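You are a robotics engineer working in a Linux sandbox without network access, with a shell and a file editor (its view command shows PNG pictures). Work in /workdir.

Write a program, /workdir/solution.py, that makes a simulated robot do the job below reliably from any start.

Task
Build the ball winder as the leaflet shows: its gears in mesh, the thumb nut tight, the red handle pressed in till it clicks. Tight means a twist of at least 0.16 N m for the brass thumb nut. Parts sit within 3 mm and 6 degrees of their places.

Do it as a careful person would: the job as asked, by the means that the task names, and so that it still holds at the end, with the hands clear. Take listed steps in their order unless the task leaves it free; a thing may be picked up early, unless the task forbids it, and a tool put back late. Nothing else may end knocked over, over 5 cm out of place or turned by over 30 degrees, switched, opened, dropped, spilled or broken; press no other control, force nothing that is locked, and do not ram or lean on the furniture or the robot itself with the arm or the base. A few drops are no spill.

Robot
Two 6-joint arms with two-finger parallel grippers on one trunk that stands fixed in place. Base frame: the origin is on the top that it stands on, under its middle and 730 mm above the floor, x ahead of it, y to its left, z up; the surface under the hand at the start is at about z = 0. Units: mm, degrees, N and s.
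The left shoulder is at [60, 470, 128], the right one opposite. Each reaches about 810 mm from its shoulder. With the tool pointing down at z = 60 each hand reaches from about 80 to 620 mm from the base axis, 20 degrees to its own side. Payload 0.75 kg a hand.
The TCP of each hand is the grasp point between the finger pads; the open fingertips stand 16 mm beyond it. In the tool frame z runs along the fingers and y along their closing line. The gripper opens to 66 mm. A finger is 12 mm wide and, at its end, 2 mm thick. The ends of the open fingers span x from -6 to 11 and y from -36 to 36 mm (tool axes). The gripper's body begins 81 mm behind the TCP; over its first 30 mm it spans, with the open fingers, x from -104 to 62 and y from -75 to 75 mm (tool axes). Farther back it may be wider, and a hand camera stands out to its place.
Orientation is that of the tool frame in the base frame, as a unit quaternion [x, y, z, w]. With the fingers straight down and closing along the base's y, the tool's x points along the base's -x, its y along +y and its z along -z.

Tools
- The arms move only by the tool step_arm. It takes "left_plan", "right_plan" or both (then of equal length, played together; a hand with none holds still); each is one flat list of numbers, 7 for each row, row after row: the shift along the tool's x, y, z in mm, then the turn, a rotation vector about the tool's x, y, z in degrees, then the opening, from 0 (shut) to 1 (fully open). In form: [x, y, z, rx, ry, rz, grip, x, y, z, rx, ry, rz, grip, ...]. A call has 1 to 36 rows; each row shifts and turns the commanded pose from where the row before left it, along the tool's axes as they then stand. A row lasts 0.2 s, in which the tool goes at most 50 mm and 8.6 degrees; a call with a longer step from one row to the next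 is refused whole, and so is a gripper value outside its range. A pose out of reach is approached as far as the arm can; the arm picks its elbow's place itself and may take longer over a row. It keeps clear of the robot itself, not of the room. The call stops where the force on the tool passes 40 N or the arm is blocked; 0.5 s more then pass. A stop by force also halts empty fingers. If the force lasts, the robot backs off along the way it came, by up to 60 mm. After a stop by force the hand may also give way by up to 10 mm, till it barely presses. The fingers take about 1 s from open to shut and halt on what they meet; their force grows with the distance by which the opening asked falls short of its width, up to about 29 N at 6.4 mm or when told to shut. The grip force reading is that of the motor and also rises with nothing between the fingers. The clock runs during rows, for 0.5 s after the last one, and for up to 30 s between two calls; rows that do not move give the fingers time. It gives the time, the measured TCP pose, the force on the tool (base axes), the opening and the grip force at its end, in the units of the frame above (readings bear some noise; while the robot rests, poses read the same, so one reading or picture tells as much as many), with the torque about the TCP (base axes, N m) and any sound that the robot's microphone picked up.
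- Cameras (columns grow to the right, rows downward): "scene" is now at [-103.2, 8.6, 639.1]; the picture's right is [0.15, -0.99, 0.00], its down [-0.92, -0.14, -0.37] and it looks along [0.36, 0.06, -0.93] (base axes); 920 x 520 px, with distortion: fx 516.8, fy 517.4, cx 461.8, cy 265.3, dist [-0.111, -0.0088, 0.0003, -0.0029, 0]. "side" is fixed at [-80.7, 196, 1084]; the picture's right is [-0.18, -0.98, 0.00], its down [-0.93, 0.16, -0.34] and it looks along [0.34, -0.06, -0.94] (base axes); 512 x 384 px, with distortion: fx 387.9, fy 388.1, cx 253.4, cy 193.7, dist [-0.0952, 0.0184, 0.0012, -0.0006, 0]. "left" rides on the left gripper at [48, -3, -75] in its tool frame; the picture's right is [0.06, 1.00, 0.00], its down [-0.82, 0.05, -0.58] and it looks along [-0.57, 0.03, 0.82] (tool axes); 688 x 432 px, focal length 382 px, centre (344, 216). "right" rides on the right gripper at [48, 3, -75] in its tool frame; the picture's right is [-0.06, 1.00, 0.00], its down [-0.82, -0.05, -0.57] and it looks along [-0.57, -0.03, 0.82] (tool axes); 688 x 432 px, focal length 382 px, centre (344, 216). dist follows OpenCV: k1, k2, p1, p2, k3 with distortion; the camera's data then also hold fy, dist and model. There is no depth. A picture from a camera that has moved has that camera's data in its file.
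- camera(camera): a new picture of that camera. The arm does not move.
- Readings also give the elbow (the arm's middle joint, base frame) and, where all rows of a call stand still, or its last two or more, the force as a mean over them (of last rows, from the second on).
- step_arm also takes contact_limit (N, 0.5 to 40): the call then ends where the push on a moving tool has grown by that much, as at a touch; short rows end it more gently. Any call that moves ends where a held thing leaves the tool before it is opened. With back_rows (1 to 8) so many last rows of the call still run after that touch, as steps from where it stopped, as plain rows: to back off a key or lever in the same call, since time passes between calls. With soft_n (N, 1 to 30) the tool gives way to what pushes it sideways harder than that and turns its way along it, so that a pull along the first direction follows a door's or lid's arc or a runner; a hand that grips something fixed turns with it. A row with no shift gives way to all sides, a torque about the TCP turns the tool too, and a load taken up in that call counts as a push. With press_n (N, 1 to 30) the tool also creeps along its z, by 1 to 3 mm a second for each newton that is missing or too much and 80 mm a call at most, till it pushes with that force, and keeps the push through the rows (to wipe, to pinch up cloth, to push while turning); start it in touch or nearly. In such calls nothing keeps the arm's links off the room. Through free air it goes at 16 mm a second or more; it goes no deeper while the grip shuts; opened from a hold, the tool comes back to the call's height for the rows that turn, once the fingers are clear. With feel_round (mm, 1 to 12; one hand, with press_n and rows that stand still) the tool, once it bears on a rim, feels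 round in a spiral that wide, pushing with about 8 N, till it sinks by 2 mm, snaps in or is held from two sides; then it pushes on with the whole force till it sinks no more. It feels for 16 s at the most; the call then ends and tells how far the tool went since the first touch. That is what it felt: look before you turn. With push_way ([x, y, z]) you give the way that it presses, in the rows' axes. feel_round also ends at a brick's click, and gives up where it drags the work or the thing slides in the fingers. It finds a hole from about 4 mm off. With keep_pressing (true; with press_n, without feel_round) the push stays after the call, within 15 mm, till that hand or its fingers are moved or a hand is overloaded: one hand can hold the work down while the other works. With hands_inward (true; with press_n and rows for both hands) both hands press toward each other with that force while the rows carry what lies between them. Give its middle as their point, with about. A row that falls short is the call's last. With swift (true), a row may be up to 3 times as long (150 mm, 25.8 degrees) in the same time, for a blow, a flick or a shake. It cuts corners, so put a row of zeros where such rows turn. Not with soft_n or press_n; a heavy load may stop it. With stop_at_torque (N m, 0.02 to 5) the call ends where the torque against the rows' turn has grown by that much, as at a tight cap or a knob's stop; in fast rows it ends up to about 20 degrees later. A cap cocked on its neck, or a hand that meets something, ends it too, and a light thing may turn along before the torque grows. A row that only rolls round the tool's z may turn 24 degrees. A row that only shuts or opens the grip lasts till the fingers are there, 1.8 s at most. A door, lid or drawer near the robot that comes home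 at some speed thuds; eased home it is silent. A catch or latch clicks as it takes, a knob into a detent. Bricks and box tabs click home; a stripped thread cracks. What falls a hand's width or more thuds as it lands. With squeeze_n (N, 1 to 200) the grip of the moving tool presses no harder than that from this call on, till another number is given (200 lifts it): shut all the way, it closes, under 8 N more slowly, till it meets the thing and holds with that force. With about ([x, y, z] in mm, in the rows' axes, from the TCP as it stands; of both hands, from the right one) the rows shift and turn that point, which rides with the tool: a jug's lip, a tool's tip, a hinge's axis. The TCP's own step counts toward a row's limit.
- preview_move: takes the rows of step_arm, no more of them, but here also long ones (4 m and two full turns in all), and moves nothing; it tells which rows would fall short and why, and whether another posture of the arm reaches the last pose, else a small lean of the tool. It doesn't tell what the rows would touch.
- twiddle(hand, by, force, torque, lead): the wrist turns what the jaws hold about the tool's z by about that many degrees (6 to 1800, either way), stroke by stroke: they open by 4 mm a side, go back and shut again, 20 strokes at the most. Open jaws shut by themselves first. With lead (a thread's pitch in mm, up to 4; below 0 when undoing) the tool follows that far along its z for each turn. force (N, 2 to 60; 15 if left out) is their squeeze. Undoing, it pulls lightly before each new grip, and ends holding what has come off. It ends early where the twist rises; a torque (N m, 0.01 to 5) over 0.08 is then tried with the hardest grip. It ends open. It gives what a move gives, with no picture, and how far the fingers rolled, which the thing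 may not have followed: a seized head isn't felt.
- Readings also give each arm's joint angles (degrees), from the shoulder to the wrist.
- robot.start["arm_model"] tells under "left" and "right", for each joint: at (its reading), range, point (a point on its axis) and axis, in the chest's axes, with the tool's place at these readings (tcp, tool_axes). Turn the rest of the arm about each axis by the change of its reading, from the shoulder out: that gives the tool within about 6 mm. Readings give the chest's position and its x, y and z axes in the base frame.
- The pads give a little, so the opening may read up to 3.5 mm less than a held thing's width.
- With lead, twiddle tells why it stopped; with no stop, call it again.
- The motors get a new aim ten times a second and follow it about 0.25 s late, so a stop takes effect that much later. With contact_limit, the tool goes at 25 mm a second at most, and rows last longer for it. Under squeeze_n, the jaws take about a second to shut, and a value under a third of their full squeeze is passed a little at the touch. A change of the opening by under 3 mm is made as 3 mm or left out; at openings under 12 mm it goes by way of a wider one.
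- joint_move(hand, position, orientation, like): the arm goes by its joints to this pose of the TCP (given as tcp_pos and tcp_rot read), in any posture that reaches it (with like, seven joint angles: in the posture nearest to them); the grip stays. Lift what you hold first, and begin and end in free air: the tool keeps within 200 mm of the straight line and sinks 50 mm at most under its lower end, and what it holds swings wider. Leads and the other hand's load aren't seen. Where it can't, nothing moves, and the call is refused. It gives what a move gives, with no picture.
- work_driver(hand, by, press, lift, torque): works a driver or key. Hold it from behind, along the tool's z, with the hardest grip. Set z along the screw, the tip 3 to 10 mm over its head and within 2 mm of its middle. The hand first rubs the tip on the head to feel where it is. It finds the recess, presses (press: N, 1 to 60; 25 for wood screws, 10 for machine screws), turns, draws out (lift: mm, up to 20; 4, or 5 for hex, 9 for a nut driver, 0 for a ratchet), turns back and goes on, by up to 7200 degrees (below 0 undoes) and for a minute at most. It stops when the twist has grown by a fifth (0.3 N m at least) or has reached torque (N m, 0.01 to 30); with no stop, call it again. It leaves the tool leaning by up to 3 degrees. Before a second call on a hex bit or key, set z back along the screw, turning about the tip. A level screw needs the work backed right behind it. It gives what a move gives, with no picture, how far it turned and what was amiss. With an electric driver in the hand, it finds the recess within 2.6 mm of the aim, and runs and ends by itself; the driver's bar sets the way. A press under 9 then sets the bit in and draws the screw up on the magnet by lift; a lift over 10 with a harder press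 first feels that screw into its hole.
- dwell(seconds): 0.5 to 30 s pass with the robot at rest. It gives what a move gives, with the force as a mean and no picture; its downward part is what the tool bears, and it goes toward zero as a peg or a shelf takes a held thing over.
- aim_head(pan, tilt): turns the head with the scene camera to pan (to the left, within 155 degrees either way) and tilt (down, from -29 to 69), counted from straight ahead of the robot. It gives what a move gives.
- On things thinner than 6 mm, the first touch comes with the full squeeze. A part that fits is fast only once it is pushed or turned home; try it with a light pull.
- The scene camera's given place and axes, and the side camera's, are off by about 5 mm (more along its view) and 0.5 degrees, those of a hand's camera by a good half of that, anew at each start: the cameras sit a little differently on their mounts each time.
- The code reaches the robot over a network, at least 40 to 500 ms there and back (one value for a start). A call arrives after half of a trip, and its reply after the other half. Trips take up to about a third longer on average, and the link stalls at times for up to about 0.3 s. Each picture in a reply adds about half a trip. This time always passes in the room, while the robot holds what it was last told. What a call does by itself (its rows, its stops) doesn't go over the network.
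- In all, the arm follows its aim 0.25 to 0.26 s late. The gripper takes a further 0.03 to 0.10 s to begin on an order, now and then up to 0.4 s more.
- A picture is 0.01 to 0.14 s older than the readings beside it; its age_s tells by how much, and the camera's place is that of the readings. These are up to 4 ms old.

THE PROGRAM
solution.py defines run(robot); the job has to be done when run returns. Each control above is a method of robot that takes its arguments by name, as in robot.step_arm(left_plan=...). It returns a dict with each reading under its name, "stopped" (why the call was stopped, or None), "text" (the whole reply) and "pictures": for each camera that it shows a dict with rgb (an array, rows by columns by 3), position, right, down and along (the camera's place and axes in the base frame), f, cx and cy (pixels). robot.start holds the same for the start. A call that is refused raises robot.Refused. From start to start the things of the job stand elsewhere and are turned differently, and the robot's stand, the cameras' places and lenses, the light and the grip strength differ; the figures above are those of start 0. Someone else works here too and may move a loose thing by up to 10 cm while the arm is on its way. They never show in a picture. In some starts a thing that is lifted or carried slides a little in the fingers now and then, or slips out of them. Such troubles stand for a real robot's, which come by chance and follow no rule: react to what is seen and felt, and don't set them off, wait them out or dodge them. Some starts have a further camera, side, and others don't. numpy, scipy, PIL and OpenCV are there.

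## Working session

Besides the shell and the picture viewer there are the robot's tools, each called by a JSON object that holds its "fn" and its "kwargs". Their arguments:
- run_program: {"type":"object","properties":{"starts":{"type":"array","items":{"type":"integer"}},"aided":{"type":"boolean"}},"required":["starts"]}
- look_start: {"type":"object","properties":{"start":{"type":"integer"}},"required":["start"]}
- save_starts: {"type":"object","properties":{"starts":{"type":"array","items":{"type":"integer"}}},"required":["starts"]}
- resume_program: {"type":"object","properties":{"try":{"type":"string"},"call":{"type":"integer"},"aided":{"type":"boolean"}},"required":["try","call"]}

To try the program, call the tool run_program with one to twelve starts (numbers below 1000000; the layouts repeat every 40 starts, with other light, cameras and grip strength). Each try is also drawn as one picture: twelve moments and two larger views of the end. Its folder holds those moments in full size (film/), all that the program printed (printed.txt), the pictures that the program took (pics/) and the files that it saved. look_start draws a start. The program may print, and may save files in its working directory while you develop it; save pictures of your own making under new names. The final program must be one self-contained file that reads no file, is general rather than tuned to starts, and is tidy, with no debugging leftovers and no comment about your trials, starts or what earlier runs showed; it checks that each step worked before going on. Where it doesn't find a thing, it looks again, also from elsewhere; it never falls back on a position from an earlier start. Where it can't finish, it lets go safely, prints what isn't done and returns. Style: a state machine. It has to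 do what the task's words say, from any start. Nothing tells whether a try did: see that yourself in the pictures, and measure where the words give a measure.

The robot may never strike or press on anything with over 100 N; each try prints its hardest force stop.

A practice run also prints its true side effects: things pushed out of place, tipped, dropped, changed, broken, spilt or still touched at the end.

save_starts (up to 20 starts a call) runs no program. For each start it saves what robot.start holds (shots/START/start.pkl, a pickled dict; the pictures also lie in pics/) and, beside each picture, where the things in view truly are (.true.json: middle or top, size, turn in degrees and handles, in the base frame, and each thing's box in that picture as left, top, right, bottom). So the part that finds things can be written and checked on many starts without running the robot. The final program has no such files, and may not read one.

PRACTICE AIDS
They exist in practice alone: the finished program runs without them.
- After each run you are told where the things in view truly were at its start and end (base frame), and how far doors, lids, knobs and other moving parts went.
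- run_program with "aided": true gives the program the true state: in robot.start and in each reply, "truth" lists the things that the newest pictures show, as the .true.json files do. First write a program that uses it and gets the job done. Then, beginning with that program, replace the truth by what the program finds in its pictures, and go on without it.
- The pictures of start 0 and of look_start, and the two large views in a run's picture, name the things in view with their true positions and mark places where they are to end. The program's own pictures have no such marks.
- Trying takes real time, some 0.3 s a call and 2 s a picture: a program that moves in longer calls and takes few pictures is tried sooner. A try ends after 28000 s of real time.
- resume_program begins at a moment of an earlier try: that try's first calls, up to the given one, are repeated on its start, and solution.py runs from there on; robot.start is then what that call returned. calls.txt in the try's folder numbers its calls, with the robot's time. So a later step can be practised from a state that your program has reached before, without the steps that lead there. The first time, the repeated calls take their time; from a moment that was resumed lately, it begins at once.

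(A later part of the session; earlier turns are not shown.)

```bash
cd /workdir && cat src/d_sight.py && cat dev/ed.py && cat dev/build.sh && cat dev/an_sunk.py
```

```text
# ---------------------------------------------------------------- finding things

MAT_SPOTS = np.array([[x, y, BOARD_TOP] for x in range(-60, 151, 10) for y in range(-290, 281, 10)], float)
MAT_SPOTS = MAT_SPOTS[ground(MAT_SPOTS) == BOARD_TOP]
WORK_AREA = block(200, 420, -50, 50, 50, 0)
WORK_GRID = np.array([[x, y, 20] for x in range(-120, 231, 70) for y in range(-385, 386, 70)], float)

# Tests on the log ratios red/green and green/blue and the log brightness, against the mat's.
COLOURS = {
    GEAR: lambda a, b, light: (b > 0.55) & (a > 0.52 * b) & (a < 1.2 * b) & (a + b > 1.1),
    SPINDLE: lambda a, b, light: (light > 0.3) & (np.abs(a) < 0.25) & (b < 0.25),
    WHEEL: lambda a, b, light: a < -0.3,
    NUT: lambda a, b, light: (b > 0.6) & (a < 0.5 * b),
    HANDLE: lambda a, b, light: (a > 0.45) & (b < 0.45 * a),
    GUIDE: lambda a, b, light: (light < -0.5) & (np.abs(a) < 0.25) & (np.abs(b) < 0.3),
}

# Tilts in which a part comes to rest: as it is laid out, leaning on an edge, and after a tumble.
STANCES = {
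    GEAR: ((0,), (16, 30), (90, 155, 180)),
    SPINDLE: ((0,), (10,), (47, 106, 124, 180)),
    WHEEL: ((0,), (8, 18, 30), (156, 180)),
    NUT: ((0,), (18, 45), (90, 180)),
    HANDLE: ((85,), (73, 98), (0, 180)),
    GUIDE: ((90,), (68, 110), ()),
}

# The quality is the share of a thing's edges that show where they should; the count is their number.
Sighting = namedtuple("Sighting", "pose quality count", defaults=[0])

# Shifts, turns and spins from which a fit is begun again.
SHAKES = np.random.default_rng(0).normal(size=(30, 7)) * (3, 3, 0, 5, 5, 6, 25)


def best_of(sightings):
    return max(sightings, key=lambda sighting: sighting.quality, default=Sighting(None, 0.0))


def merit(sighting):
    return sighting.quality * sighting.count


def clearer(first, second):
    """The first sighting, unless the second is clearly better."""
    return second if merit(second) > 1.3 * merit(first) else first


def tints(shot, grey):
    level = np.log(shot.rgb + 10) - grey
    return level[..., 0] - level[..., 1], level[..., 1] - level[..., 2], level[..., 1]


def mat_grey(shot, solids):
    """The mat's colour in this picture, or None if too little of it shows."""
    spots = MAT_SPOTS[shot.sees(carry(inverse(shot.pose), MAT_SPOTS))]
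    spots = spots[~hidden(solids, spots + UP, shot.pose[:3, 3], 0)]
    if len(spots) < 25:
        return None
    level = np.log(shot.colours(shot.pixels(spots)) + 10)
    return np.median(level[level[:, 1] >= np.percentile(level[:, 1], 40)], 0)


def patches(shot, mask, z):
    """The outlines of a mask's patches, laid on the level z."""
    mask = cv2.morphologyEx((mask & (shot.blocked == 0)).astype(np.uint8), cv2.MORPH_OPEN, np.ones((3, 3)))
    contours = cv2.findContours(mask, cv2.RETR_EXTERNAL, cv2.CHAIN_APPROX_NONE)[0]
    return [shot.on_level(c, z)[:, :2].astype(np.float32) for c in contours if len(c) > 12]


def kit_edges(outline, eye, solids):
    points = outline[:, :3]
    return outline[~(hidden([BASE, HOLDER], points, eye, -0.5) | hidden(POSTS + solids, points, eye, 1.0))]


def fit_kit(shot, place, covariance, board, solids, reaches, search):
    """Fits the edges of the base and of the board, which has the given pose; place(x) is the camera's pose."""
    outline = np.vstack([BASE_OUTLINE, moved(board, BOARD_OUTLINE)])
    view = (shot, lambda x: inverse(place(x)), lambda pose: kit_edges(outline, inverse(pose)[:3, 3], solids))
    return fit_outlines([view], covariance, reaches, search)


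def fit_slide(shot, board, solids):
    """How the base has slid on the board, the camera's pose that goes with it, and the share of edges that fit."""
    on_base, on_board = (kit_edges(outline, shot.pose[:3, 3], solids)
                         for outline in (BASE_OUTLINE, moved(board, BOARD_OUTLINE)))

    def back(x):
        return inverse(nudged(shot.pose, x[:6]))

    def attempt(turn, search):
        def slid(x):
            return frame((x[6], x[7], 0), (x[8] + turn) * UP)

        views = [(shot, lambda x: back(x) @ slid(x), lambda pose: on_base), (shot, back, lambda pose: on_board)]
        fit = fit_outlines(views, np.diag([5, 5, 8, 1, 1, 1, 20, 20, 3]) ** 2, search=search)
        return slid(fit.x), inverse(back(fit.x)), fit.support

    guesses = [(0, 11), *product(range(-40, 41, 5), (35, 80))]
    return max((attempt(*guess) for guess in guesses), key=lambda found: found[2])


def find_kit(shot):
    """The kit's pose in the robot's frame from a picture of the head, or None."""
    level = np.log(shot.rgb + 10).reshape(-1, 3)
    a, b, _ = tints(shot, np.median(level[level[:, 1] > np.median(level[:, 1])], 0))
    wood = cv2.morphologyEx(((b > 0.17) & (b < 0.6) & (a > 0.05)).astype(np.uint8), cv2.MORPH_OPEN, np.ones((7, 7)))
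    found = []
    for patch in patches(shot, wood > 0, BASE_TOP):
        centre, (across, along), yaw = cv2.minAreaRect(patch)
        if across > along:
            across, along, yaw = along, across, yaw + 90
        if not (90 < across < 190 and 220 < along < 360):
            continue
        for turn in (0, 180):
            guess = frame((*centre, 0), (0, 0, yaw + turn))
            fit = fit_kit(shot, lambda x: inverse(nudged(guess, x)) @ shot.pose,
                          np.diag([15, 15, 5, 0.6, 0.6, 4]) ** 2, np.eye(4), [], (12, 8, 5, 3, 2), 20)
            kit = nudged(guess, fit.x)
            found.append(Sighting(frame((*kit[:2, 3], 0), (0, 0, bearing(kit[:, 0]))), fit.support))
    best = best_of(found)
    return best.pose if best.quality > 0.55 else None


def part_edges(part, eye, pose, solids):
    """The part's edges, in its own frame, that an eye sees past the other solids."""
    edges = part.outline(carry(inverse(pose), eye))
    return edges[~hidden(solids, carry(pose, edges[:, :3]), eye, -0.8)]


def refine(part, pose, shot, solids, spread, axes=np.eye(3), reaches=(8, 5, 3, 2)):
    """Fits a part's pose to a picture; spread is the doubt of its middle, then of its turn, along the axes."""
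    middle, back = carry(pose, part.middle), inverse(shot.pose)

    def at(x):
        return frame(middle + axes @ x[:3], axes @ x[3:]) @ shifted(pose, -middle)

    view = (shot, lambda x: back @ at(x), lambda seen: part_edges(part, shot.pose[:3, 3], shot.pose @ seen, solids))
    fit = fit_outlines([view], np.diag(spread) ** 2.0, reaches)
    return Sighting(at(fit.x), fit.support * min(fit.count / 20, 1), fit.count)


def stances(part, tilts):
    for tilt in tilts:
        count = 1 if tilt % 180 == 0 else 24 if part.height > 50 and 30 < tilt < 150 else 8
        for way in np.arange(count) * 360 / count:
            for spin in part.spins:
                yield frame(turn=way * UP) @ frame(turn=(tilt, 0, 0)) @ frame(turn=spin * UP)


def doubt_at_rest(pose):
    """How far a resting part may be off: hardly at all in height and tilt if it stands flat."""
    if abs(pose[2, 2]) > 0.999:
        return 4, 4, 1, 0.5, 0.5, 8
    return 4, 4, 4, 8, 8, 8


def rest_on_ray(part, pose, shot, pixel, solids):
    """The part at rest where its middle shows at this pixel."""
    for _ in range(3):
        middle = carry(pose, part.middle)
        pose = shifted(pose, shot.on_level(pixel, middle[2])[0] - middle)
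        rested = part.resting(pose, solids)
        pose = shifted(pose, 0.7 * (rested[:3, 3] - pose[:3, 3]))
    return rested


def slide(part, pose, shot, solids, reach):
    """The pixel, within reach mm, at which the part's middle fits best, and the score there."""
    eye, middle = shot.pose[:3, 3], carry(pose, part.middle)
    edges = moved(inverse(shot.pose) @ pose, part_edges(part, eye, pose, solids))
    edges = edges[edges[:, 9:].any(1) & shot.sees(edges[:, :3])]
    if len(edges) < 12:
        return shot.pixels(middle), 0.0
    shift, score = shot.best_shift(edges, int(reach * shot.focal[0] / np.linalg.norm(middle - eye)) + 1)
    return shot.pixels(middle) + shift, score


def slides(part, guesses, shot, solids, reach):
    """The best pixel, its score and the pose for each guess; the best first."""
    return sorted(((*slide(part, pose, shot, solids, reach), pose) for pose in guesses), key=lambda entry: -entry[1])


def match_near(part, guesses, shot, solids, reach, spread, axes=np.eye(3)):
    """The best fit near some guessed poses of a part that need not rest on the ground."""
    found = []
    for pixel, _, pose in slides(part, guesses, shot, solids, reach)[:3]:
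        middle = carry(pose, part.middle)
        way = unit(shot.rays(pixel)[0]) * np.linalg.norm(middle - shot.pose[:3, 3])
        found.append(refine(part, shifted(pose, shot.pose[:3, 3] + way - middle), shot, solids, spread, axes))
    return max(found, key=merit)


def match_again(part, pose, others, shot, solids, reach, spread, axes=np.eye(3)):
    """Confirms a known pose, unless a fit farther off or near one of the other guesses is clearly better."""
    kept = refine(part, pose, shot, solids, np.divide(spread, 2), axes, (4, 3, 2))
    found = match_near(part, [pose] + others, shot, solids, reach, spread, axes)
    better = 1 - found.quality < (0.55 if part.tone in (DARK, WARM) else 0.85) * (1 - kept.quality)
    return found if better and found.count > kept.count else kept


def match_loop(pose, shot, solids, span):
    """The guide's pose, turned about its axis, within so many degrees, to where its loop shows."""
    return max((refine(GUIDE, pose @ frame(turn=angle * UP), shot, solids, (0.7,) * 5 + (3,), reaches=(6, 4, 3, 2))
                for angle in range(-span, span + 1, 5)), key=merit)


def match_fallen(pose, shot, solids):
    """The guide's fit near a pose if it lies flat on the ground."""
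    middle = carry(pose, GUIDE.middle)
    place = shot.on_level(shot.pixels(middle), ground(middle[None])[0] + GUIDE.radius)[0]
    flat = frame(place, (bearing(pose[:3, 2]) + 90) * UP) @ frame(turn=(90, 0, 0)) @ frame(-GUIDE.middle)
    return match_loop(match_again(GUIDE, flat, [], shot, solids, 4, (3, 3, 0.5, 0.5, 0.5, 4)).pose, shot, solids, 35)


def match_lying(part, pose, shot, solids):
    """Confirms a resting part's pose; a flat part looks much alike from below, so it is also tried upside down."""
    doubt, upright = doubt_at_rest(pose), pose[2, 2] > 0.7
    seen = match_again(part.body if upright else part, pose, [], shot, solids, 6, doubt)
    if part is GUIDE and not upright:
        return clearer(match_fallen(seen.pose, shot, solids), seen)
    if part.height > 50 or pose[2, 3] > BASE_TOP + part.height:
        return seen
    flips = [pose @ frame(2 * part.middle, (180, 0, 0)) @ frame(turn=spin * UP) for spin in part.spins]
    return clearer(seen, match_near(part, flips, shot, solids, 6, doubt))


def fit_resting(part, pose, pixel, shot, solids):
    """Fits a part at rest with its middle near a pixel. It counts less if much is hidden, or nothing bears it."""
    pose = rest_on_ray(part, pose, shot, pixel, solids)
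    pose, quality, count = refine(part, pose, shot, solids, doubt_at_rest(pose))
    hull = carry(pose, part.hull)
    gap = gaps(solids + POSTS + [TABLE], hull)
    feet = hull[gap < max(gap.min(), 0) + 3] - carry(pose, part.middle)
    steady = min(np.max(feet @ heading(way)) for way in range(0, 360, 20)) > -5
    whole = len(part.outline(carry(inverse(pose), shot.pose[:3, 3])))
    return Sighting(pose, np.sqrt(quality * count / whole) * (1 if steady else 0.75), count)


def polish(part, seen, shot, solids):
    """Improves the fit of a tilted part at rest by fitting again from poses round it."""
    for shake in SHAKES if abs(seen.pose[2, 2]) < 0.999 else ():
        if seen.quality > 0.8:
            break
        middle = carry(seen.pose, part.middle)
        pose = frame(middle, shake[3:6]) @ shifted(seen.pose, -middle) @ frame(turn=shake[6] * UP)
        seen = max(seen, fit_resting(part, pose, shot.pixels(middle + shake[:3]), shot, solids), key=merit)
    return seen


def match_resting(part, tilts, places, shot, solids, reach):
    """Fits of a part that rests with one of these tilts near one of these places."""
    guesses = [part.resting(shifted(stance, place - carry(stance, part.middle)), solids)
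               for stance in stances(part, tilts) for place in places]
    best = slides(part, guesses, shot, solids, reach)[:3 + int(len(guesses) ** 0.4)]
    fits = [fit_resting(part, pose, pixel, shot, solids) for pixel, score, pose in best if score > 0.1]
    return [polish(part, seen, shot, solids) for seen in sorted(fits, key=merit)[-3:]]


def coloured(part, pose, shot, mask, solids):
    """The share of the part's unhidden body that has its colour in the picture."""
    body = carry(pose, part.body.hull * (0.7, 0.7, 0.9) + 0.1 * part.middle)
    body = body[shot.sees(carry(inverse(shot.pose), body)) & ~hidden(solids, body, shot.pose[:3, 3], -0.8)]
    u, v = np.round(shot.pixels(body)).astype(int).T
    return float(np.mean(mask[v, u])) if len(body) else 0.0


def places_of(part, shot, mask):
    """Where patches of the part's colour lie in the work area, the likeliest first."""
    area = max(np.pi * part.radius ** 2, 1.4 * part.radius * part.height)
    found = []
    for patch in patches(shot, mask, BOARD_TOP + min(part.height / 2, part.radius)):
        centre = np.array([*cv2.minAreaRect(patch)[0], 0.0])
        share = cv2.contourArea(patch) / area
        if gaps([WORK_AREA], centre[None])[0] < 0 and 0.08 < share < 4:
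            found.append((abs(np.log(share)), centre))
    return [place for _, place in sorted(found, key=lambda entry: entry[0])][:4]


def find_part(part, shot, grey, solids, last, mounts):
    """Looks for a part in these upright poses, in and near its last known pose if any, then wherever it may show."""
    mask = COLOURS[part](*tints(shot, grey))
    found, groups = [], []

    def weigh(seen, likelihood, least=0.5):
        colour = min(least + coloured(part, seen.pose, shot, mask, solids), 1)
        found.append(Sighting(seen.pose, seen.quality * colour * likelihood))

    if mounts:
        weigh(match_near(part, mounts, shot, solids, 2, (0.7, 0.7, 3, 1, 1, 5)), 1.2, 0.3)
    if last is not None:
        pixel, _ = slide(part, last, shot, solids, 6)
        weigh(polish(part, fit_resting(part, last, pixel, shot, solids), shot, solids), 1.1)
        groups.append(([carry(last, part.middle)], 12 + part.height / 5))
    if part is SPINDLE:
        groups.append((WORK_GRID[shot.sees(carry(inverse(shot.pose), WORK_GRID))], 40))
    elif part is not GUIDE or last is None:  # Shadows look much like the dark guide.
        groups += [([place], 8 + part.height / 5) for place in places_of(part, shot, mask)]
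    for (tilts, likelihood), (places, reach) in product(zip(STANCES[part], (1.0, 0.93, 0.86)), groups):
        if best_of(found).quality < 0.8 * likelihood:
            for seen in match_resting(part, tilts, places, shot, solids, reach):
                weigh(seen, likelihood)
    return best_of(found)


def find_crank_hole(wheel, shot, solids):
    """The wheel's pose turned by whole teeth so that its x axis points at the handle's hole, if that shows."""
    found, eye = [Sighting(wheel, 0.0)], shot.pose[:3, 3]
    for tooth in range(WHEEL.teeth):
        pose = wheel @ frame(turn=(0, 0, tooth * 360 / WHEEL.teeth))
        inner, outer = (carry(pose, ring((CRANK_RADIUS, 0, WHEEL_FACE), radius, ANY, 12)[:, :3]) for radius in (2.2, 7))
        covered = hidden(solids + placed(pose, WHEEL.core[1:]), inner, eye, 1)
        if np.all(shot.sees(carry(inverse(shot.pose), outer)) & ~covered):
            inside, around = (np.log(shot.colours(shot.pixels(rim)) + 10) @ (1, -0.5, -0.5) for rim in (inner, outer))
            redder = np.median(inside) - np.percentile(around, 75)
            found.append(Sighting(pose, redder * (redder > 0.25)))
    return best_of(found)
def sub(p,a,b):
    p='/workdir/'+p; s=open(p).read(); assert s.count(a)==1,(p,a,s.count(a)); open(p,'w').write(s.replace(a,b))
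def between(p,a,b,new):
    p='/workdir/'+p; s=open(p).read(); assert s.count(a)==1,(p,a,s.count(a)); i=s.index(a); j=s.index(b,i+1) if b else len(s); open(p,'w').write(s[:i]+new+s[j:])
#!/bin/bash
# build.sh final | dev
cd /workdir
if [ "$1" = final ]; then
python3 - <<'P'
import glob
parts=[open(f).read().strip('\n') for f in sorted(glob.glob('/workdir/src/*.py'))]
s='\n\n\n'.join(parts)+'\n'
s=s.replace("    def run(self, state=None):\n        state = state or self.find_winder\n","    def run(self):\n        state = self.find_winder\n")
open('/workdir/solution.py','w').write(s)
P
else
cat > solution.py <<P
exec(open('/workdir/dev/base.py').read()); exec(open('/workdir/dev/dbg.py').read())
def run(robot): dev_run(robot${2:+,$2})
P
fi
python3 -m py_compile solution.py && wc solution.py
import sys,glob,pickle,re
exec(open('/workdir/dev/base.py').read())
BY={p.name:p for p in PARTS}; DEEP=block(115,300,-50,BOARD_TOP,45,-5); rows=[]
for run in sorted(glob.glob('/workdir/runs/03[236]_start*')+glob.glob('/workdir/runs/029_start*')):
    P=pickle.load(open(run+'/log.pkl','rb'))['pics']; state=None
    for l in open(run+'/trace.txt'):
        if l.startswith('=='): state=l.split()[1]
        m=re.search(r'pic (\d+) [lr] ',l)
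        if m and state=='approach': last=int(m.group(1)); loose='LOOSE' in l
        m=re.search(r'settle \dx \[\s*\S+\s+\S+\s+(\S+?)\s*\] F \[.*, (\S+)\]',l)
        if m and state=='take':
            n,T,q=P[last]['fits'][-1]
            d=-gaps(placed(P[last].get('board',np.eye(4)),[DEEP])+[TABLE],carry(T,BY[n].hull)).min()
            rows.append((round(d,1),n,float(m.group(1)),float(m.group(2)),loose,run[-3:]))
rows.sort(reverse=True)
for r in rows[:22]: print(r)
for n in BY: 
    v=[r[0] for r in rows if r[1]==n]; print(n,len(v),np.percentile(v,[5,50,95]).round(1))
print([r for r in rows[22:] if r[3]>14])
```

```bash
cd /workdir && cat src/h_plans.py && cat src/0_head.py src/a_geometry.py
```

```text
# ---------------------------------------------------------------- planning grasps and seats

# The fingers close on a part at height z of its axis, which then lies at (x, 0, depth) in the tool's frame.
# The hand leans on a peg so that its camera sees the peg's foot.
Hold = namedtuple("Hold", "z x depth width lean", defaults=[0])
TOP_HOLDS = {GEAR: Hold(19, 2, 11, 22), SPINDLE: Hold(108, 2, 0, 40), WHEEL: Hold(23, 2, 8, 28),
             NUT: Hold(9, 0, 11, 26.6), HANDLE: Hold(60, 2, 5, 18.3, -12), GUIDE: Hold(56, 2, 6, 13, -12)}
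SIDE_HOLDS = {GEAR: [Hold(6, 3, 12.5, 54)], NUT: [Hold(8, 3, 13, 26.6)], WHEEL: [],
              SPINDLE: [Hold(62, 2, 3, 36), Hold(6, 3, 11.5, 37)],
              HANDLE: [Hold(25, 3, 11.5, 12), Hold(18, 3, 11.5, 12.4), Hold(33, 3, 11.5, 11.7), Hold(59, 3, 9, 18.3)],
              GUIDE: [Hold(30, 3, 11.5, 13), Hold(50, 3, 11.5, 13)]}
SIDE_LEANS = np.array([0, 12, -12, 25, -25, 36, -36, 44, -44])
CLEAR_OPENING, NARROW_OPENING = 20.0, 11.0
# How much wider than a part the fingers come down, how far off its middle, and the cost of that.
STRADDLES = ((CLEAR_OPENING, 0, 0), (NARROW_OPENING, 0, 4.5), (NARROW_OPENING, 3, 10), (NARROW_OPENING, -3, 10))
# The cost of setting a part down on the way, to take it anew.
RELAY = 40.0

# Where a part's foot ends, and how far above that it first meets its post or hole.
Seat = namedtuple("Seat", "place rise")
SEATS = {GEAR: Seat((0, GEAR_Y, WASHER_TOP), 21.3), SPINDLE: Seat((0, SPINDLE_Y, WASHER_TOP), 51.3),
         WHEEL: Seat((0, WHEEL_Y, WASHER_TOP), 43.8), NUT: Seat((0, WHEEL_Y, 70.2), 11.8),
         HANDLE: Seat((-CRANK_RADIUS, WHEEL_Y, WASHER_TOP + 1.6), 10.5), GUIDE: Seat((0, GUIDE_Y, 21.0), 16.0)}
GUIDE_STAND = frame((105, 245, 11))

Grasp = namedtuple("Grasp", "hand pose hold opening")


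def grasp_pose(pose, hold, spin, lean):
    """The tool on a part: lean turns it about its closing line, from along the part's axis."""
    return (pose @ frame(hold.z * UP, (0, 0, spin)) @ frame(turn=(0, hold.lean + lean, 0))
            @ FINGERS_DOWN @ frame((-hold.x, 0, -hold.depth)))


def tilt_of(tool):
    return angle_between(tool[:3, 2], -UP)


def crowding(poses, width, solids):
    """A cost for each pose of the tool that grows as it comes near the solids, the ground or the backdrop."""
    fingers, body = hand_points(width)

    def least(points, things):
        return gaps(things, np.vstack([carry(pose, points) for pose in poses])).reshape(len(poses), -1).min(1)

    def short(gap, wanted):
        return np.maximum(wanted - gap, 0)

    nearest = least(fingers, solids)
    return (short(nearest, 6) ** 2 + 20 * short(nearest, 1.5) ** 2 + 8 * short(least(fingers, [BOARD, TABLE]), 1.5) ** 2
            + short(least(body, solids + [BOARD, TABLE]), 20) ** 2 / 8
            + short(least(np.vstack([fingers, body]), [BACKDROP]), 10) / 2)


def strain(hand, poses):
    """A cost for reaching all these poses; infinite if one is out of reach."""
    cost = 0.0
    for pose in poses:
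        joints = hand.chain.posture(hand.bench.kit @ pose)
        if joints is None:
            return np.inf
        stretch = max(70 - joints[2], 0) / 4 + max(50 - joints[2], 0) ** 2 / 8
        cost = max(cost, stretch + max(abs(joints[5]) - 120, 0) / 8 + (joints[5] / 90) ** 2)
    return cost


def cheapest(options, extra):
    """The option of least cost and that cost, of (cost, option) pairs; extra(option) adds to each."""
    best, least = None, np.inf
    for cost, option in sorted(options, key=lambda pair: pair[0]):
        if cost >= least:
            break
        cost += extra(option)
        if cost < least:
            best, least = option, cost
    return best, least


def seat_of(bench, part):
    """The place of a part's foot in the finished winder."""
    if part is HANDLE:
        return carry(bench.poses[WHEEL], (CRANK_RADIUS, 0, 0)) * (1, 1, 0) + SEATS[part].place[2] * UP
    return np.array(SEATS[part].place, float)


def mounts_of(part):
    """The upright poses in which a part may stand on its post or in its hole, wherever the wheel has turned that."""
    places = [SEATS[part].place]
    if part is HANDLE:
        places = [places[0] + CRANK_RADIUS * (heading(way) + heading(0)) for way in range(0, 360, 5)]
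    return [shifted(stance, place + height * UP) for place in places
            for height in np.arange(0, SEATS[part].rise - 2, 6) for stance in stances(part, [0])]


def is_mounted(part, pose):
    """Whether the part has entered its post or hole."""
    x, y, z = pose[:3, 3] - SEATS[part].place
    off = np.hypot(x - CRANK_RADIUS, y) - CRANK_RADIUS if part is HANDLE else np.hypot(x, y)
    return abs(off) < 7 and -6 < z < SEATS[part].rise - 1 and pose[2, 2] > 0.97


def seated(part, pose):
    """The pose in which a mounted part ends when it is fully home."""
    x, y, z = SEATS[part].place
    spin = bearing(pose[:3, 0])
    if part is HANDLE:
        x, y = pose[:2, 3]
    return frame((x, y, z), (spin - wrap(spin, 180) * (part is GUIDE)) * UP)


def plan_seat(bench, hand, part, held, step=20):
    """The pose in which a part held like this is best seated, and its cost."""
    seats = [frame(seat_of(bench, part), (0, 0, spin)) for spin in range(0, 360, 180 if part is GUIDE else step)]
    tools = [seat @ inverse(held) for seat in seats]
    solids = [solid for solid in bench.obstacles(but=part) if gaps([solid], seats[0][None, :3, 3] + UP)[0] > 0]
    costs = crowding(tools, TOP_HOLDS[part].width + CLEAR_OPENING, solids) + tilt_of(tools[0]) ** 2 / 40
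    # The camera finds more of the kit's edges when it looks away from the robot.
    costs += [1 + tool[0, 0] for tool in tools]
    if part is GUIDE:
        costs[1] += 15

    def reaching(seat):
        tool = seat @ inverse(held)
        upright = [grasp_pose(seat, TOP_HOLDS[part], bearing(-tool[:3, 0]) - bearing(seat[:3, 0]), 0)] * (part is NUT)
        return strain(hand, [tool, shifted(tool, (SEATS[part].rise + 25) * UP)] + upright)

    return cheapest(zip(costs, seats), reaching)


def seat_costs(bench, part):
    """For each hand, the cost of seating a part that it holds from the top."""
    held = inverse(grasp_pose(np.eye(4), TOP_HOLDS[part], 0, 0))
    return {hand: plan_seat(bench, hand, part, held, 45)[1] for hand in bench.hands}


def grasp_options(part, pose):
    """Tool poses that close across the part's axis and point about down, each with its hold and lean."""
    up = pose[2, :3]
    level = bearing(up) if up[2] < 0.9995 else 0.0
    for spin in (0, 180) if part is GUIDE and up[2] > 0.9 else level + np.arange(0, 360, 15):
        plumb = bearing((up[2], up @ heading(spin)))
        leans = [(TOP_HOLDS[part], 0.0)]
        leans += [(hold, lean) for hold in SIDE_HOLDS[part] for lean in wrap(plumb + SIDE_LEANS)
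                  if 50 < abs(lean) < (180 if hold.z < 10 else 125)]
        if 10 < abs(plumb) < 60:
            leans += [(TOP_HOLDS[part], share * plumb) for share in (0.35, 0.7, 1)]
        for hold, lean in leans:
            tool = grasp_pose(pose, hold, spin, lean)
            if tilt_of(tool) < 45:
                yield tool, hold, lean


def apart(a, b):
    """How unlike two poses are, a degree counting as a millimetre."""
    return np.linalg.norm(twist_of(inverse(a) @ b))


def plan_grasp(bench, part, failed, before=None):
    """The best way to take a part with its seat in mind, unlike the failed grasps and like the one before."""
    pose, solids, seating = bench.poses[part], bench.obstacles(but=part), seat_costs(bench, part)
    options = []
    for middle, hold, lean in grasp_options(part, pose):
        for room, side, cost in STRADDLES:
            tool, opening = middle @ frame((0, side, 0)), min(hold.width + room, FULL_OPENING)
            cost += crowding([tool, backed(tool, 25)], opening, solids).max() + tilt_of(tool) ** 2 / 60
            if hold is TOP_HOLDS[part]:
                cost += abs(lean) / 4
            else:
                cost += SIDE_HOLDS[part].index(hold) + 2 * max(abs(lean) - 125, 0)
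            cost += sum(max(16 - apart(grasp.pose, tool), 0) for grasp in failed)
            for hand in bench.hands:
                change = 0 if before is None else apart(before.pose, tool) / 4 + 20 * (hand is not before.hand)
                options.append((cost + change, Grasp(hand, tool, hold, opening)))

    def onward(grasp):
        cost, held = strain(grasp.hand, [grasp.pose, backed(grasp.pose, 50)]), inverse(grasp.pose) @ pose
        if cost == np.inf:
            return cost
        if grasp.hold is not TOP_HOLDS[part]:
            return cost + min(seating[bench.other(grasp.hand)] + takeovers(part, held)[0][0], RELAY)
        plain = part is not GUIDE and held[2, 2] < -0.999
        return cost + min(seating[grasp.hand] if plain else plan_seat(bench, grasp.hand, part, held, 45)[1], RELAY)

    grasp, cost = cheapest(options, onward)
    if cost > 200:
        raise Setback(f"there is no way to grasp the {part.name}")
    return grasp


def takeovers(part, held):
    """The other hand's grasps from the top on a part held like this, in the part's frame; the cheapest first."""
    hold = TOP_HOLDS[part]
    spins = (0, 180) if part is GUIDE else bearing(held[1, :2]) + np.arange(0, 360, 45)
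    tools = [grasp_pose(np.eye(4), hold, spin, 0) for spin in spins]
    between = hold.z - carry(inverse(held), (3, 0, 11))[2] if part.height > 50 else -np.inf
    gap = [min(between + 2, *(hand_gap(held @ backed(tool, back), 40) for back in (0, 25, 50))) for tool in tools]
    return sorted(((max(26 - least, 0) ** 2 / 4, tool) for least, tool in zip(gap, tools)), key=lambda pair: pair[0])


def plan_meeting(bench, giver):
    """Where in the air the giver should hold its part, and the other hand's grasp on it from the top; or None."""
    part, taker = giver.load, bench.other(giver)
    hold, solids, options = TOP_HOLDS[part], bench.obstacles(), []
    place = carry(inverse(bench.kit), (215, 0, 0)) + (0, -15, 165 + part.radius)
    grasps = [(cost, tool) for cost, tool in takeovers(part, giver.held) if cost < 30]
    ways = 90 * taker.sense + np.array([0, 25, -25, 50, -50])
    for way, tilt, spin in product(ways, (45, 30, 60), range(0, 360, 20)):
        pose = frame(place, way * UP) @ frame(turn=(0, tilt, 0)) @ frame(-hold.z / 2 * UP, spin * UP)
        offer = pose @ inverse(giver.held)
        if tilt_of(offer) < 70:
            leaning = (tilt_of(offer) ** 2 + tilt ** 2) / 200
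            options += [(cost + leaning, (offer, pose @ tool)) for cost, tool in grasps]

    def reaching(pair):
        offer, tool = pair
        return (crowding(pair, 40, solids).sum() + strain(giver, [offer, backed(offer, 60)])
                + strain(taker, [tool, backed(tool, 70)]))

    meeting, _ = cheapest(options, reaching)
    return meeting and (meeting[0], Grasp(taker, meeting[1], hold, hold.width + CLEAR_OPENING + 6))


def plan_rest(bench, hand):
    """The tool's pose that sets its load down on a free place of the mat, turned towards standing or lying."""
    part, solids, options = hand.load, bench.obstacles(), []
    plumb = hand_pose((0, 0, 0), 0)
    axis = (plumb @ hand.held)[:3, 2]
    needed = turn_of(swing(axis, UP if axis[2] > 0.5 or part.height < 50 else axis * (1, 1, 0)))
    middle = carry(inverse(bench.kit), (0, 0, 0))[1]
    for tilt in np.unique(np.minimum((20, 30, 37, 45), np.linalg.norm(needed))):
        tool = frame(turn=tilt * unit(needed)) @ plumb
        for x, y, yaw in product((95, 110, 125), range(-200, 201, 25), range(0, 360, 45)):
            pose = frame(turn=yaw * UP) @ tool @ hand.held
            pose = part.resting(shifted(pose, (x, middle + y, 0) - carry(pose, part.middle)))
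            hull = carry(pose, part.hull)
            room = min(gaps(solids, hull).min(), gaps([TABLE], hull).min() + 200 * (np.ptp(ground(hull)) == 0))
            options.append((max(30 - room, 0) ** 2 / 8 + abs(y) / 5 - 2 * tilt, pose @ inverse(hand.held)))

    def reaching(tool):
        return crowding([tool], hand.width + CLEAR_OPENING, solids)[0] + strain(hand, [tool, backed(tool, 50)])

    tool, _ = cheapest(options, reaching)
    if tool is None:
        raise Setback(f"there is no place to set the {part.name} down")
    return tool


def views_of(bench, place):
    """Hands and poses from which their cameras see a place from near by; the nearer hand first."""
    points, solids = np.vstack(hand_points(FULL_OPENING)), bench.obstacles()
    for hand in sorted(bench.hands, key=lambda hand: np.linalg.norm(hand.shoulder - place)):
        for turn in (0, 70, -70):
            yaw = bearing(place - hand.shoulder) + turn
            views = [hand_pose(place * (1, 1, 0) + level * UP - 0.45 * (level - place[2] - 32) * heading(yaw), yaw)
                     for level in (130, 165, 200)]
            clear = [view for view in views if gaps(solids + [BACKDROP], carry(view, points)).min() > 22]
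            yield from [(hand, view) for view in clear if hand.joints_for(view) is not None][:1]


def roll_range(bench, hand):
    """The least and the most that the tool can be rolled, within the wrist's range and clear of things."""
    solids = [solid for solid in bench.obstacles() if gaps([solid], carry(hand.pose, [20 * UP]))[0] > 15]
    ends = []
    for sense in (-1, 1):
        angles = sense * np.arange(0, 330, 10)
        costs = crowding([hand.pose @ frame(turn=angle * UP) for angle in angles], hand.width + 12, solids)
        free = ((np.abs(hand.rolled + angles) < 160) & (costs < max(6, costs[0] + 3)))[1:]
        ends.append(hand.rolled + angles[np.argmin(np.r_[free, False])])
    return ends
"""Builds the ball winder: gear, spindle, crank wheel, thumb nut, handle and yarn guide.

Lengths are in mm and angles in degrees. Poses are 4 x 4 matrices in the kit's frame, whose
origin lies on the table under the middle of the winder's base, with y along the base.
"""
from collections import namedtuple
from contextlib import suppress
from itertools import product

import cv2
import numpy as np
from scipy.linalg import block_diag
from scipy.spatial.transform import Rotation

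UP = np.array([0.0, 0.0, 1.0])
FINGERS_DOWN = np.diag([-1.0, 1, -1, 1])
FULL_OPENING = 66.0
TIGHT_TWIST = 0.16
# ---------------------------------------------------------------- poses

def unit(v):
    v = np.asarray(v, float)
    return v / np.maximum(np.linalg.norm(v, axis=-1, keepdims=True), 1e-12)


def frame(shift=(0, 0, 0), turn=(0, 0, 0)):
    """A 4 x 4 pose from a shift in mm and a rotation vector in degrees."""
    pose = np.eye(4)
    pose[:3, :3] = cv2.Rodrigues(np.radians(np.asarray(turn, float)))[0]
    pose[:3, 3] = shift
    return pose


def inverse(pose):
    back = np.eye(4)
    back[:3, :3] = pose[:3, :3].T
    back[:3, 3] = -pose[:3, :3].T @ pose[:3, 3]
    return back


def carry(pose, points):
    return np.asarray(points, float) @ pose[:3, :3].T + pose[:3, 3]


def turn_of(pose):
    return Rotation.from_matrix(pose[:3, :3]).as_rotvec(degrees=True)


def twist_of(pose):
    return np.r_[pose[:3, 3], turn_of(pose)]


def nudged(pose, twist):
    """The pose shifted and turned along its own axes."""
    return pose @ frame(twist[:3], twist[3:])


def shifted(pose, shift):
    """The pose shifted along the outer axes."""
    return frame(shift) @ pose


def raised(pose, level):
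    """The pose lifted to a level, if it lies below that."""
    return shifted(pose, max(level - pose[2, 3], 0) * UP)


def backed(pose, distance):
    """The pose drawn back along its own z."""
    return pose @ frame(-distance * UP)


def wrap(angle, period=360.0):
    return (angle + period / 2) % period - period / 2


def bearing(v):
    return float(np.degrees(np.arctan2(v[1], v[0])))


def heading(angle):
    return np.array([np.cos(np.radians(angle)), np.sin(np.radians(angle)), 0.0])


def angle_between(a, b):
    return float(np.degrees(np.arccos(np.clip(unit(a) @ unit(b), -1, 1))))


def swing(a, b):
    """The shortest turn that takes direction a to direction b."""
    return frame(turn=unit(np.cross(a, b)) * angle_between(a, b))


def hand_pose(place, yaw, tilt=0.0):
    """Fingers down, the hand camera looking towards yaw; tilt lifts its view."""
    return frame(place, yaw * UP) @ frame(turn=(0, -tilt, 0)) @ FINGERS_DOWN
```

```bash
cd /workdir && cat runs/037_start185/printed.txt 2>/dev/null; ls runs | tail -30; cat dev/tr.sh; cat dev/dbg.py | head -150
```

```text
Setback: there is no way to grasp the handle.
Setback: there is no way to grasp the handle.
Setback: there is no way to grasp the handle.
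Setback: there is no way to grasp the handle.
The ball winder is built.
033_start162
033_start163
033_start164
033_start165
034_start161
035_start163
036_start166
036_start167
036_start168
036_start169
036_start170
036_start171
036_start172
036_start173
036_start174
036_start175
036_start176
036_start177
037_start178
037_start179
037_start180
037_start181
037_start182
037_start183
037_start184
037_start185
037_start186
037_start187
037_start188
037_start189
#!/bin/bash
# tr.sh RUNPREFIX [from-pattern] : compact trace
f=$(ls -d /workdir/runs/$1* | tail -1)/trace.txt
sed -n "/${2:-.}/,\$p" $f | grep -v "{} stops so far: [0-9]*, the hardest at [0-9]* N$" | sed 's/match_nea //; s/match_aga //; s/; the commanded pose is now the measured one//; s/  */ /g; s/\[ /[/g' | cut -c1-${3:-200}
# instrumentation for development runs (exec'd after the sources)
import traceback, functools
LOG=[]; PICS=[]; _tf=open('trace.txt','w'); NCALL=[0]; CHECK={}; T0=time.time(); DEPTH=[0]
def say(*a): print(*a,file=_tf,flush=True)
_call=Bench.call; _pic=Bench.picture; _look=Hand.look
def call(self,name,**k):
    r=_call(self,name,**k); NCALL[0]+=1
    LOG.append((name,k,{a:b for a,b in r.items() if a not in('pictures',)},NCALL[0]))
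    extra=[l for l in r['text'].split('\n') if not l.startswith(('t:','left_','right_','left joints','right joints','chest','head','truth','stops so far'))]
    if extra or r['stopped']: say(f'   [{NCALL[0]} t={r["t"]}]',name,{a:b for a,b in k.items() if 'plan' not in a},' / '.join(extra)[:400])
    return r
def picture(self,cam):
    r=self.robot.camera(camera=cam); NCALL[0]+=1; p=r['pictures'][cam]
    PICS.append(dict(cam=cam,pic=p,r={a:b for a,b in self.reading.items() if a not in('pictures','text')},truth=r.get('truth'),call=NCALL[0],poses={q.name:T for q,T in self.poses.items()},kit=self.kit,board=self.board,fits=[])); return p
def look(self):
    before=self.pose; s=_look(self); PICS[-1].update(pose=s.pose,mount=self.mount,anchored=s.anchored,load=self.load and self.load.name,held=self.held,tool=self.pose,blocked=s.blocked)
    d=twist_of(inverse(before)@self.pose)
    say(f'   [{NCALL[0]}] pic {len(PICS)-1} {self.side[0]} {"" if s.anchored else "LOOSE"} d={np.linalg.norm(d[:3]):.1f}/{np.linalg.norm(d[3:]):.1f} at',self.pose[:3,3].round(1),'w',self.width); return s
_over=Bench.overview
def overview(self,*a,**k):
    s=_over(self,*a,**k)
    if s is not None: PICS[-1].update(pose=s.pose,board=self.board)
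    say(f'   [{NCALL[0]}] pic {len(PICS)-1} overview',s is not None,twist_of(inverse(self.board))[[0,1,5]].round(1)); return s
Bench.call=call; Bench.picture=picture; Hand.look=look; Bench.overview=overview
def note(part,s,tag=''):
    if s.pose is None: say('     ',tag,part.name,'none'); return
    PICS[-1]['fits'].append((part.name,s.pose,s.quality))
    say('     ',tag,part.name,'q%.2f'%s.quality,s.pose[:3,3].round(1),'tilt %.1f'%angle_between(s.pose[:3,2],UP),'yaw %.1f'%bearing(s.pose[:3,0]))
def _noting(name,partof):
    f=globals()[name]
    def g(*a,**k):
        DEPTH[0]+=1
        try: s=f(*a,**k)
        finally: DEPTH[0]-=1
        if not DEPTH[0]: note(partof(a),s,name[:9])
        return s
    globals()[name]=g
_noting('match_near',lambda a:a[0]); _noting('match_again',lambda a:a[0]); _noting('match_lying',lambda a:a[0]); _noting('find_part',lambda a:a[0]); _noting('find_crank_hole',lambda a:WHEEL)
_glide=Hand.glide; VERBOSE=[False]
def glide(self,*t,**k):
    s=_glide(self,*t,**k)
    if VERBOSE[0] or STATE[0] in('enter','lower','press'):
        pt=self.held[:3,3] if self.load else np.zeros(3)
        say(f'   [{NCALL[0]}] glide to',carry(t[-1],pt).round(1),'miss',(carry(self.pose,pt)-carry(t[-1],pt)).round(1),(t[-1][:3,:3]@turn_of(inverse(t[-1])@self.pose)).round(1),'F',self.value('force'))
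    return s
Hand.glide=glide
_roll=Hand.roll
def roll(self,a,*x,**k):
    s=_roll(self,a,*x,**k)
    if a>0 or a>-100: say(f'   [{NCALL[0]}] roll {a:.0f} Tz',self.value('torque')[2],'j6',self.joints[5].round(),'F',self.value('force'))
    return s
Hand.roll=roll
_push=Hand.push
def push(self,*x,**k):
    _push(self,*x,**k); say(f'   [{NCALL[0]}] push',x,k,'tcp',self.pose[:3,3].round(1),'tilt %.1f'%tilt_of(self.pose),'F',self.value('force'),'T',self.value('torque'))
Hand.push=push
_settle=Hand.settle
def settle(self,T,**k):
    n=NCALL[0]; _settle(self,T,**k)
    say(f'   [{NCALL[0]}] settle {NCALL[0]-n}x',twist_of(inverse(T)@self.pose)[:3].round(1),'F',self.value('force'))
Hand.settle=settle
STATE=['']
_insp=Job.inspect
def insp(self,hand,part):
    r=_insp(self,hand,part)
    if part is GUIDE and r: note(GUIDE,Sighting(self.bench.poses[GUIDE],1),'loop')
    return r
Job.inspect=insp
_fm=Hand.find_mount
def fm(self):
    r=_fm(self); say('   mount',self.side,'q%.2f'%r.quality,twist_of(inverse(self.mount)@r.pose).round(1)); return r
Hand.find_mount=fm
def freeze(job):
    def enc(v):
        if isinstance(v,Part): return ('@part',v.name)
        if isinstance(v,Hand): return ('@hand',v.side)
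        if isinstance(v,Hold): return ('@hold',tuple(v))
        if isinstance(v,Grasp): return ('@grasp',[enc(x) for x in v])
        if isinstance(v,list): return [enc(x) for x in v]
        if isinstance(v,dict): return ('@dict',[(enc(a),enc(b)) for a,b in v.items()])
        return v
    b=job.bench
    return pickle.dumps(dict(job=enc({k:v for k,v in vars(job).items() if k!='bench'}),kit=b.kit,board=b.board,poses=enc(b.poses),start=START[0],
        hands=[(enc({k:v for k,v in vars(h).items() if k not in('bench','chain','drift')}),{k:v for k,v in vars(h.drift).items() if k!='chain'}) for h in b.hands]))
def thaw(job,blob):
    b=job.bench; d=pickle.loads(blob); holds=list(TOP_HOLDS.values())+sum(SIDE_HOLDS.values(),[])
    def dec(v):
        if isinstance(v,tuple) and len(v)==2 and isinstance(v[0],str):
            if v[0]=='@part': return [p for p in PARTS if p.name==v[1]][0]
            if v[0]=='@hand': return getattr(b,v[1])
            if v[0]=='@hold': return min(holds,key=lambda h:np.abs(np.array(h)[:4]-v[1][:4]).sum())
            if v[0]=='@grasp': return Grasp(*[dec(x) for x in v[1]])
            if v[0]=='@dict': return {dec(a):dec(c) for a,c in v[1]}
        if isinstance(v,list): return [dec(x) for x in v]
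        return v
    vars(job).update(dec(d['job'])); b.kit=d['kit']; b.board=d.get('board',np.eye(4)); b.placed=True; b.poses=dec(d['poses'])
    for h,(a,c) in zip(b.hands,d['hands']): vars(h).update(dec(a)); vars(h.drift).update(c)
START=[None]; STOP=[None]
def _state(name):
    f=getattr(Job,name)
    @functools.wraps(f)
    def g(self):
        if STOP[0] and STOP[0](self,name): raise KeyboardInterrupt
        STATE[0]=name; CHECK[(NCALL[0],name)]=freeze(self)
        say(f'== {name} [{NCALL[0]}] t={self.bench.reading["t"]} real={time.time()-T0:.0f}',self.todo[0].name if self.todo else '',self.grasp.hand.side if self.grasp else '')
        try: return f(self)
        except Setback as e: say('   SETBACK',e); raise
    setattr(Job,name,g)
import inspect
for _n,_f in list(vars(Job).items()):
    if inspect.isfunction(_f) and not _n.startswith('_') and _n not in('run','let_go','regrip') and _f.__code__.co_argcount==1: _state(_n)
def save():
    for p in PICS: p['pic']=dict(p['pic'],rgb=cv2.imencode('.jpg',p['pic']['rgb'],[cv2.IMWRITE_JPEG_QUALITY,96 if len(PICS)<170 else 90,cv2.IMWRITE_JPEG_SAMPLING_FACTOR,cv2.IMWRITE_JPEG_SAMPLING_FACTOR_444])[1]); p.pop('blocked',None)
    pickle.dump(dict(log=LOG,pics=PICS,check=CHECK),open('log.pkl','wb'))
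def dev_run(robot,resume=None,then=None):
    try:
        if resume:
            run_,call_,name=resume; blob=pickle.load(open(glob.glob(f'/workdir/runs/{run_}*/log.pkl')[0],'rb'))['check'][(call_,name)]
            START[0]=pickle.loads(blob)['start']
            class R:
                start=START[0]; Refused=robot.Refused
                def camera(s,camera): return dict(pictures={camera:START[0]['pictures'][camera]})
            job=Job(R()); job.bench.robot=robot; job.bench.reading=robot.start; thaw(job,blob); NCALL[0]=call_; del PICS[:]
            if then: then(job)
            else: job.run(getattr(job,name))
        else:
            START[0]=dict(robot.start,pictures={k:dict(v,rgb=v['rgb'][:8,:8]) for k,v in robot.start['pictures'].items()})
            Job(robot).run()
    except KeyboardInterrupt: pass
    except Exception: say(traceback.format_exc()); print(traceback.format_exc()[-600:])
    finally: save()
```

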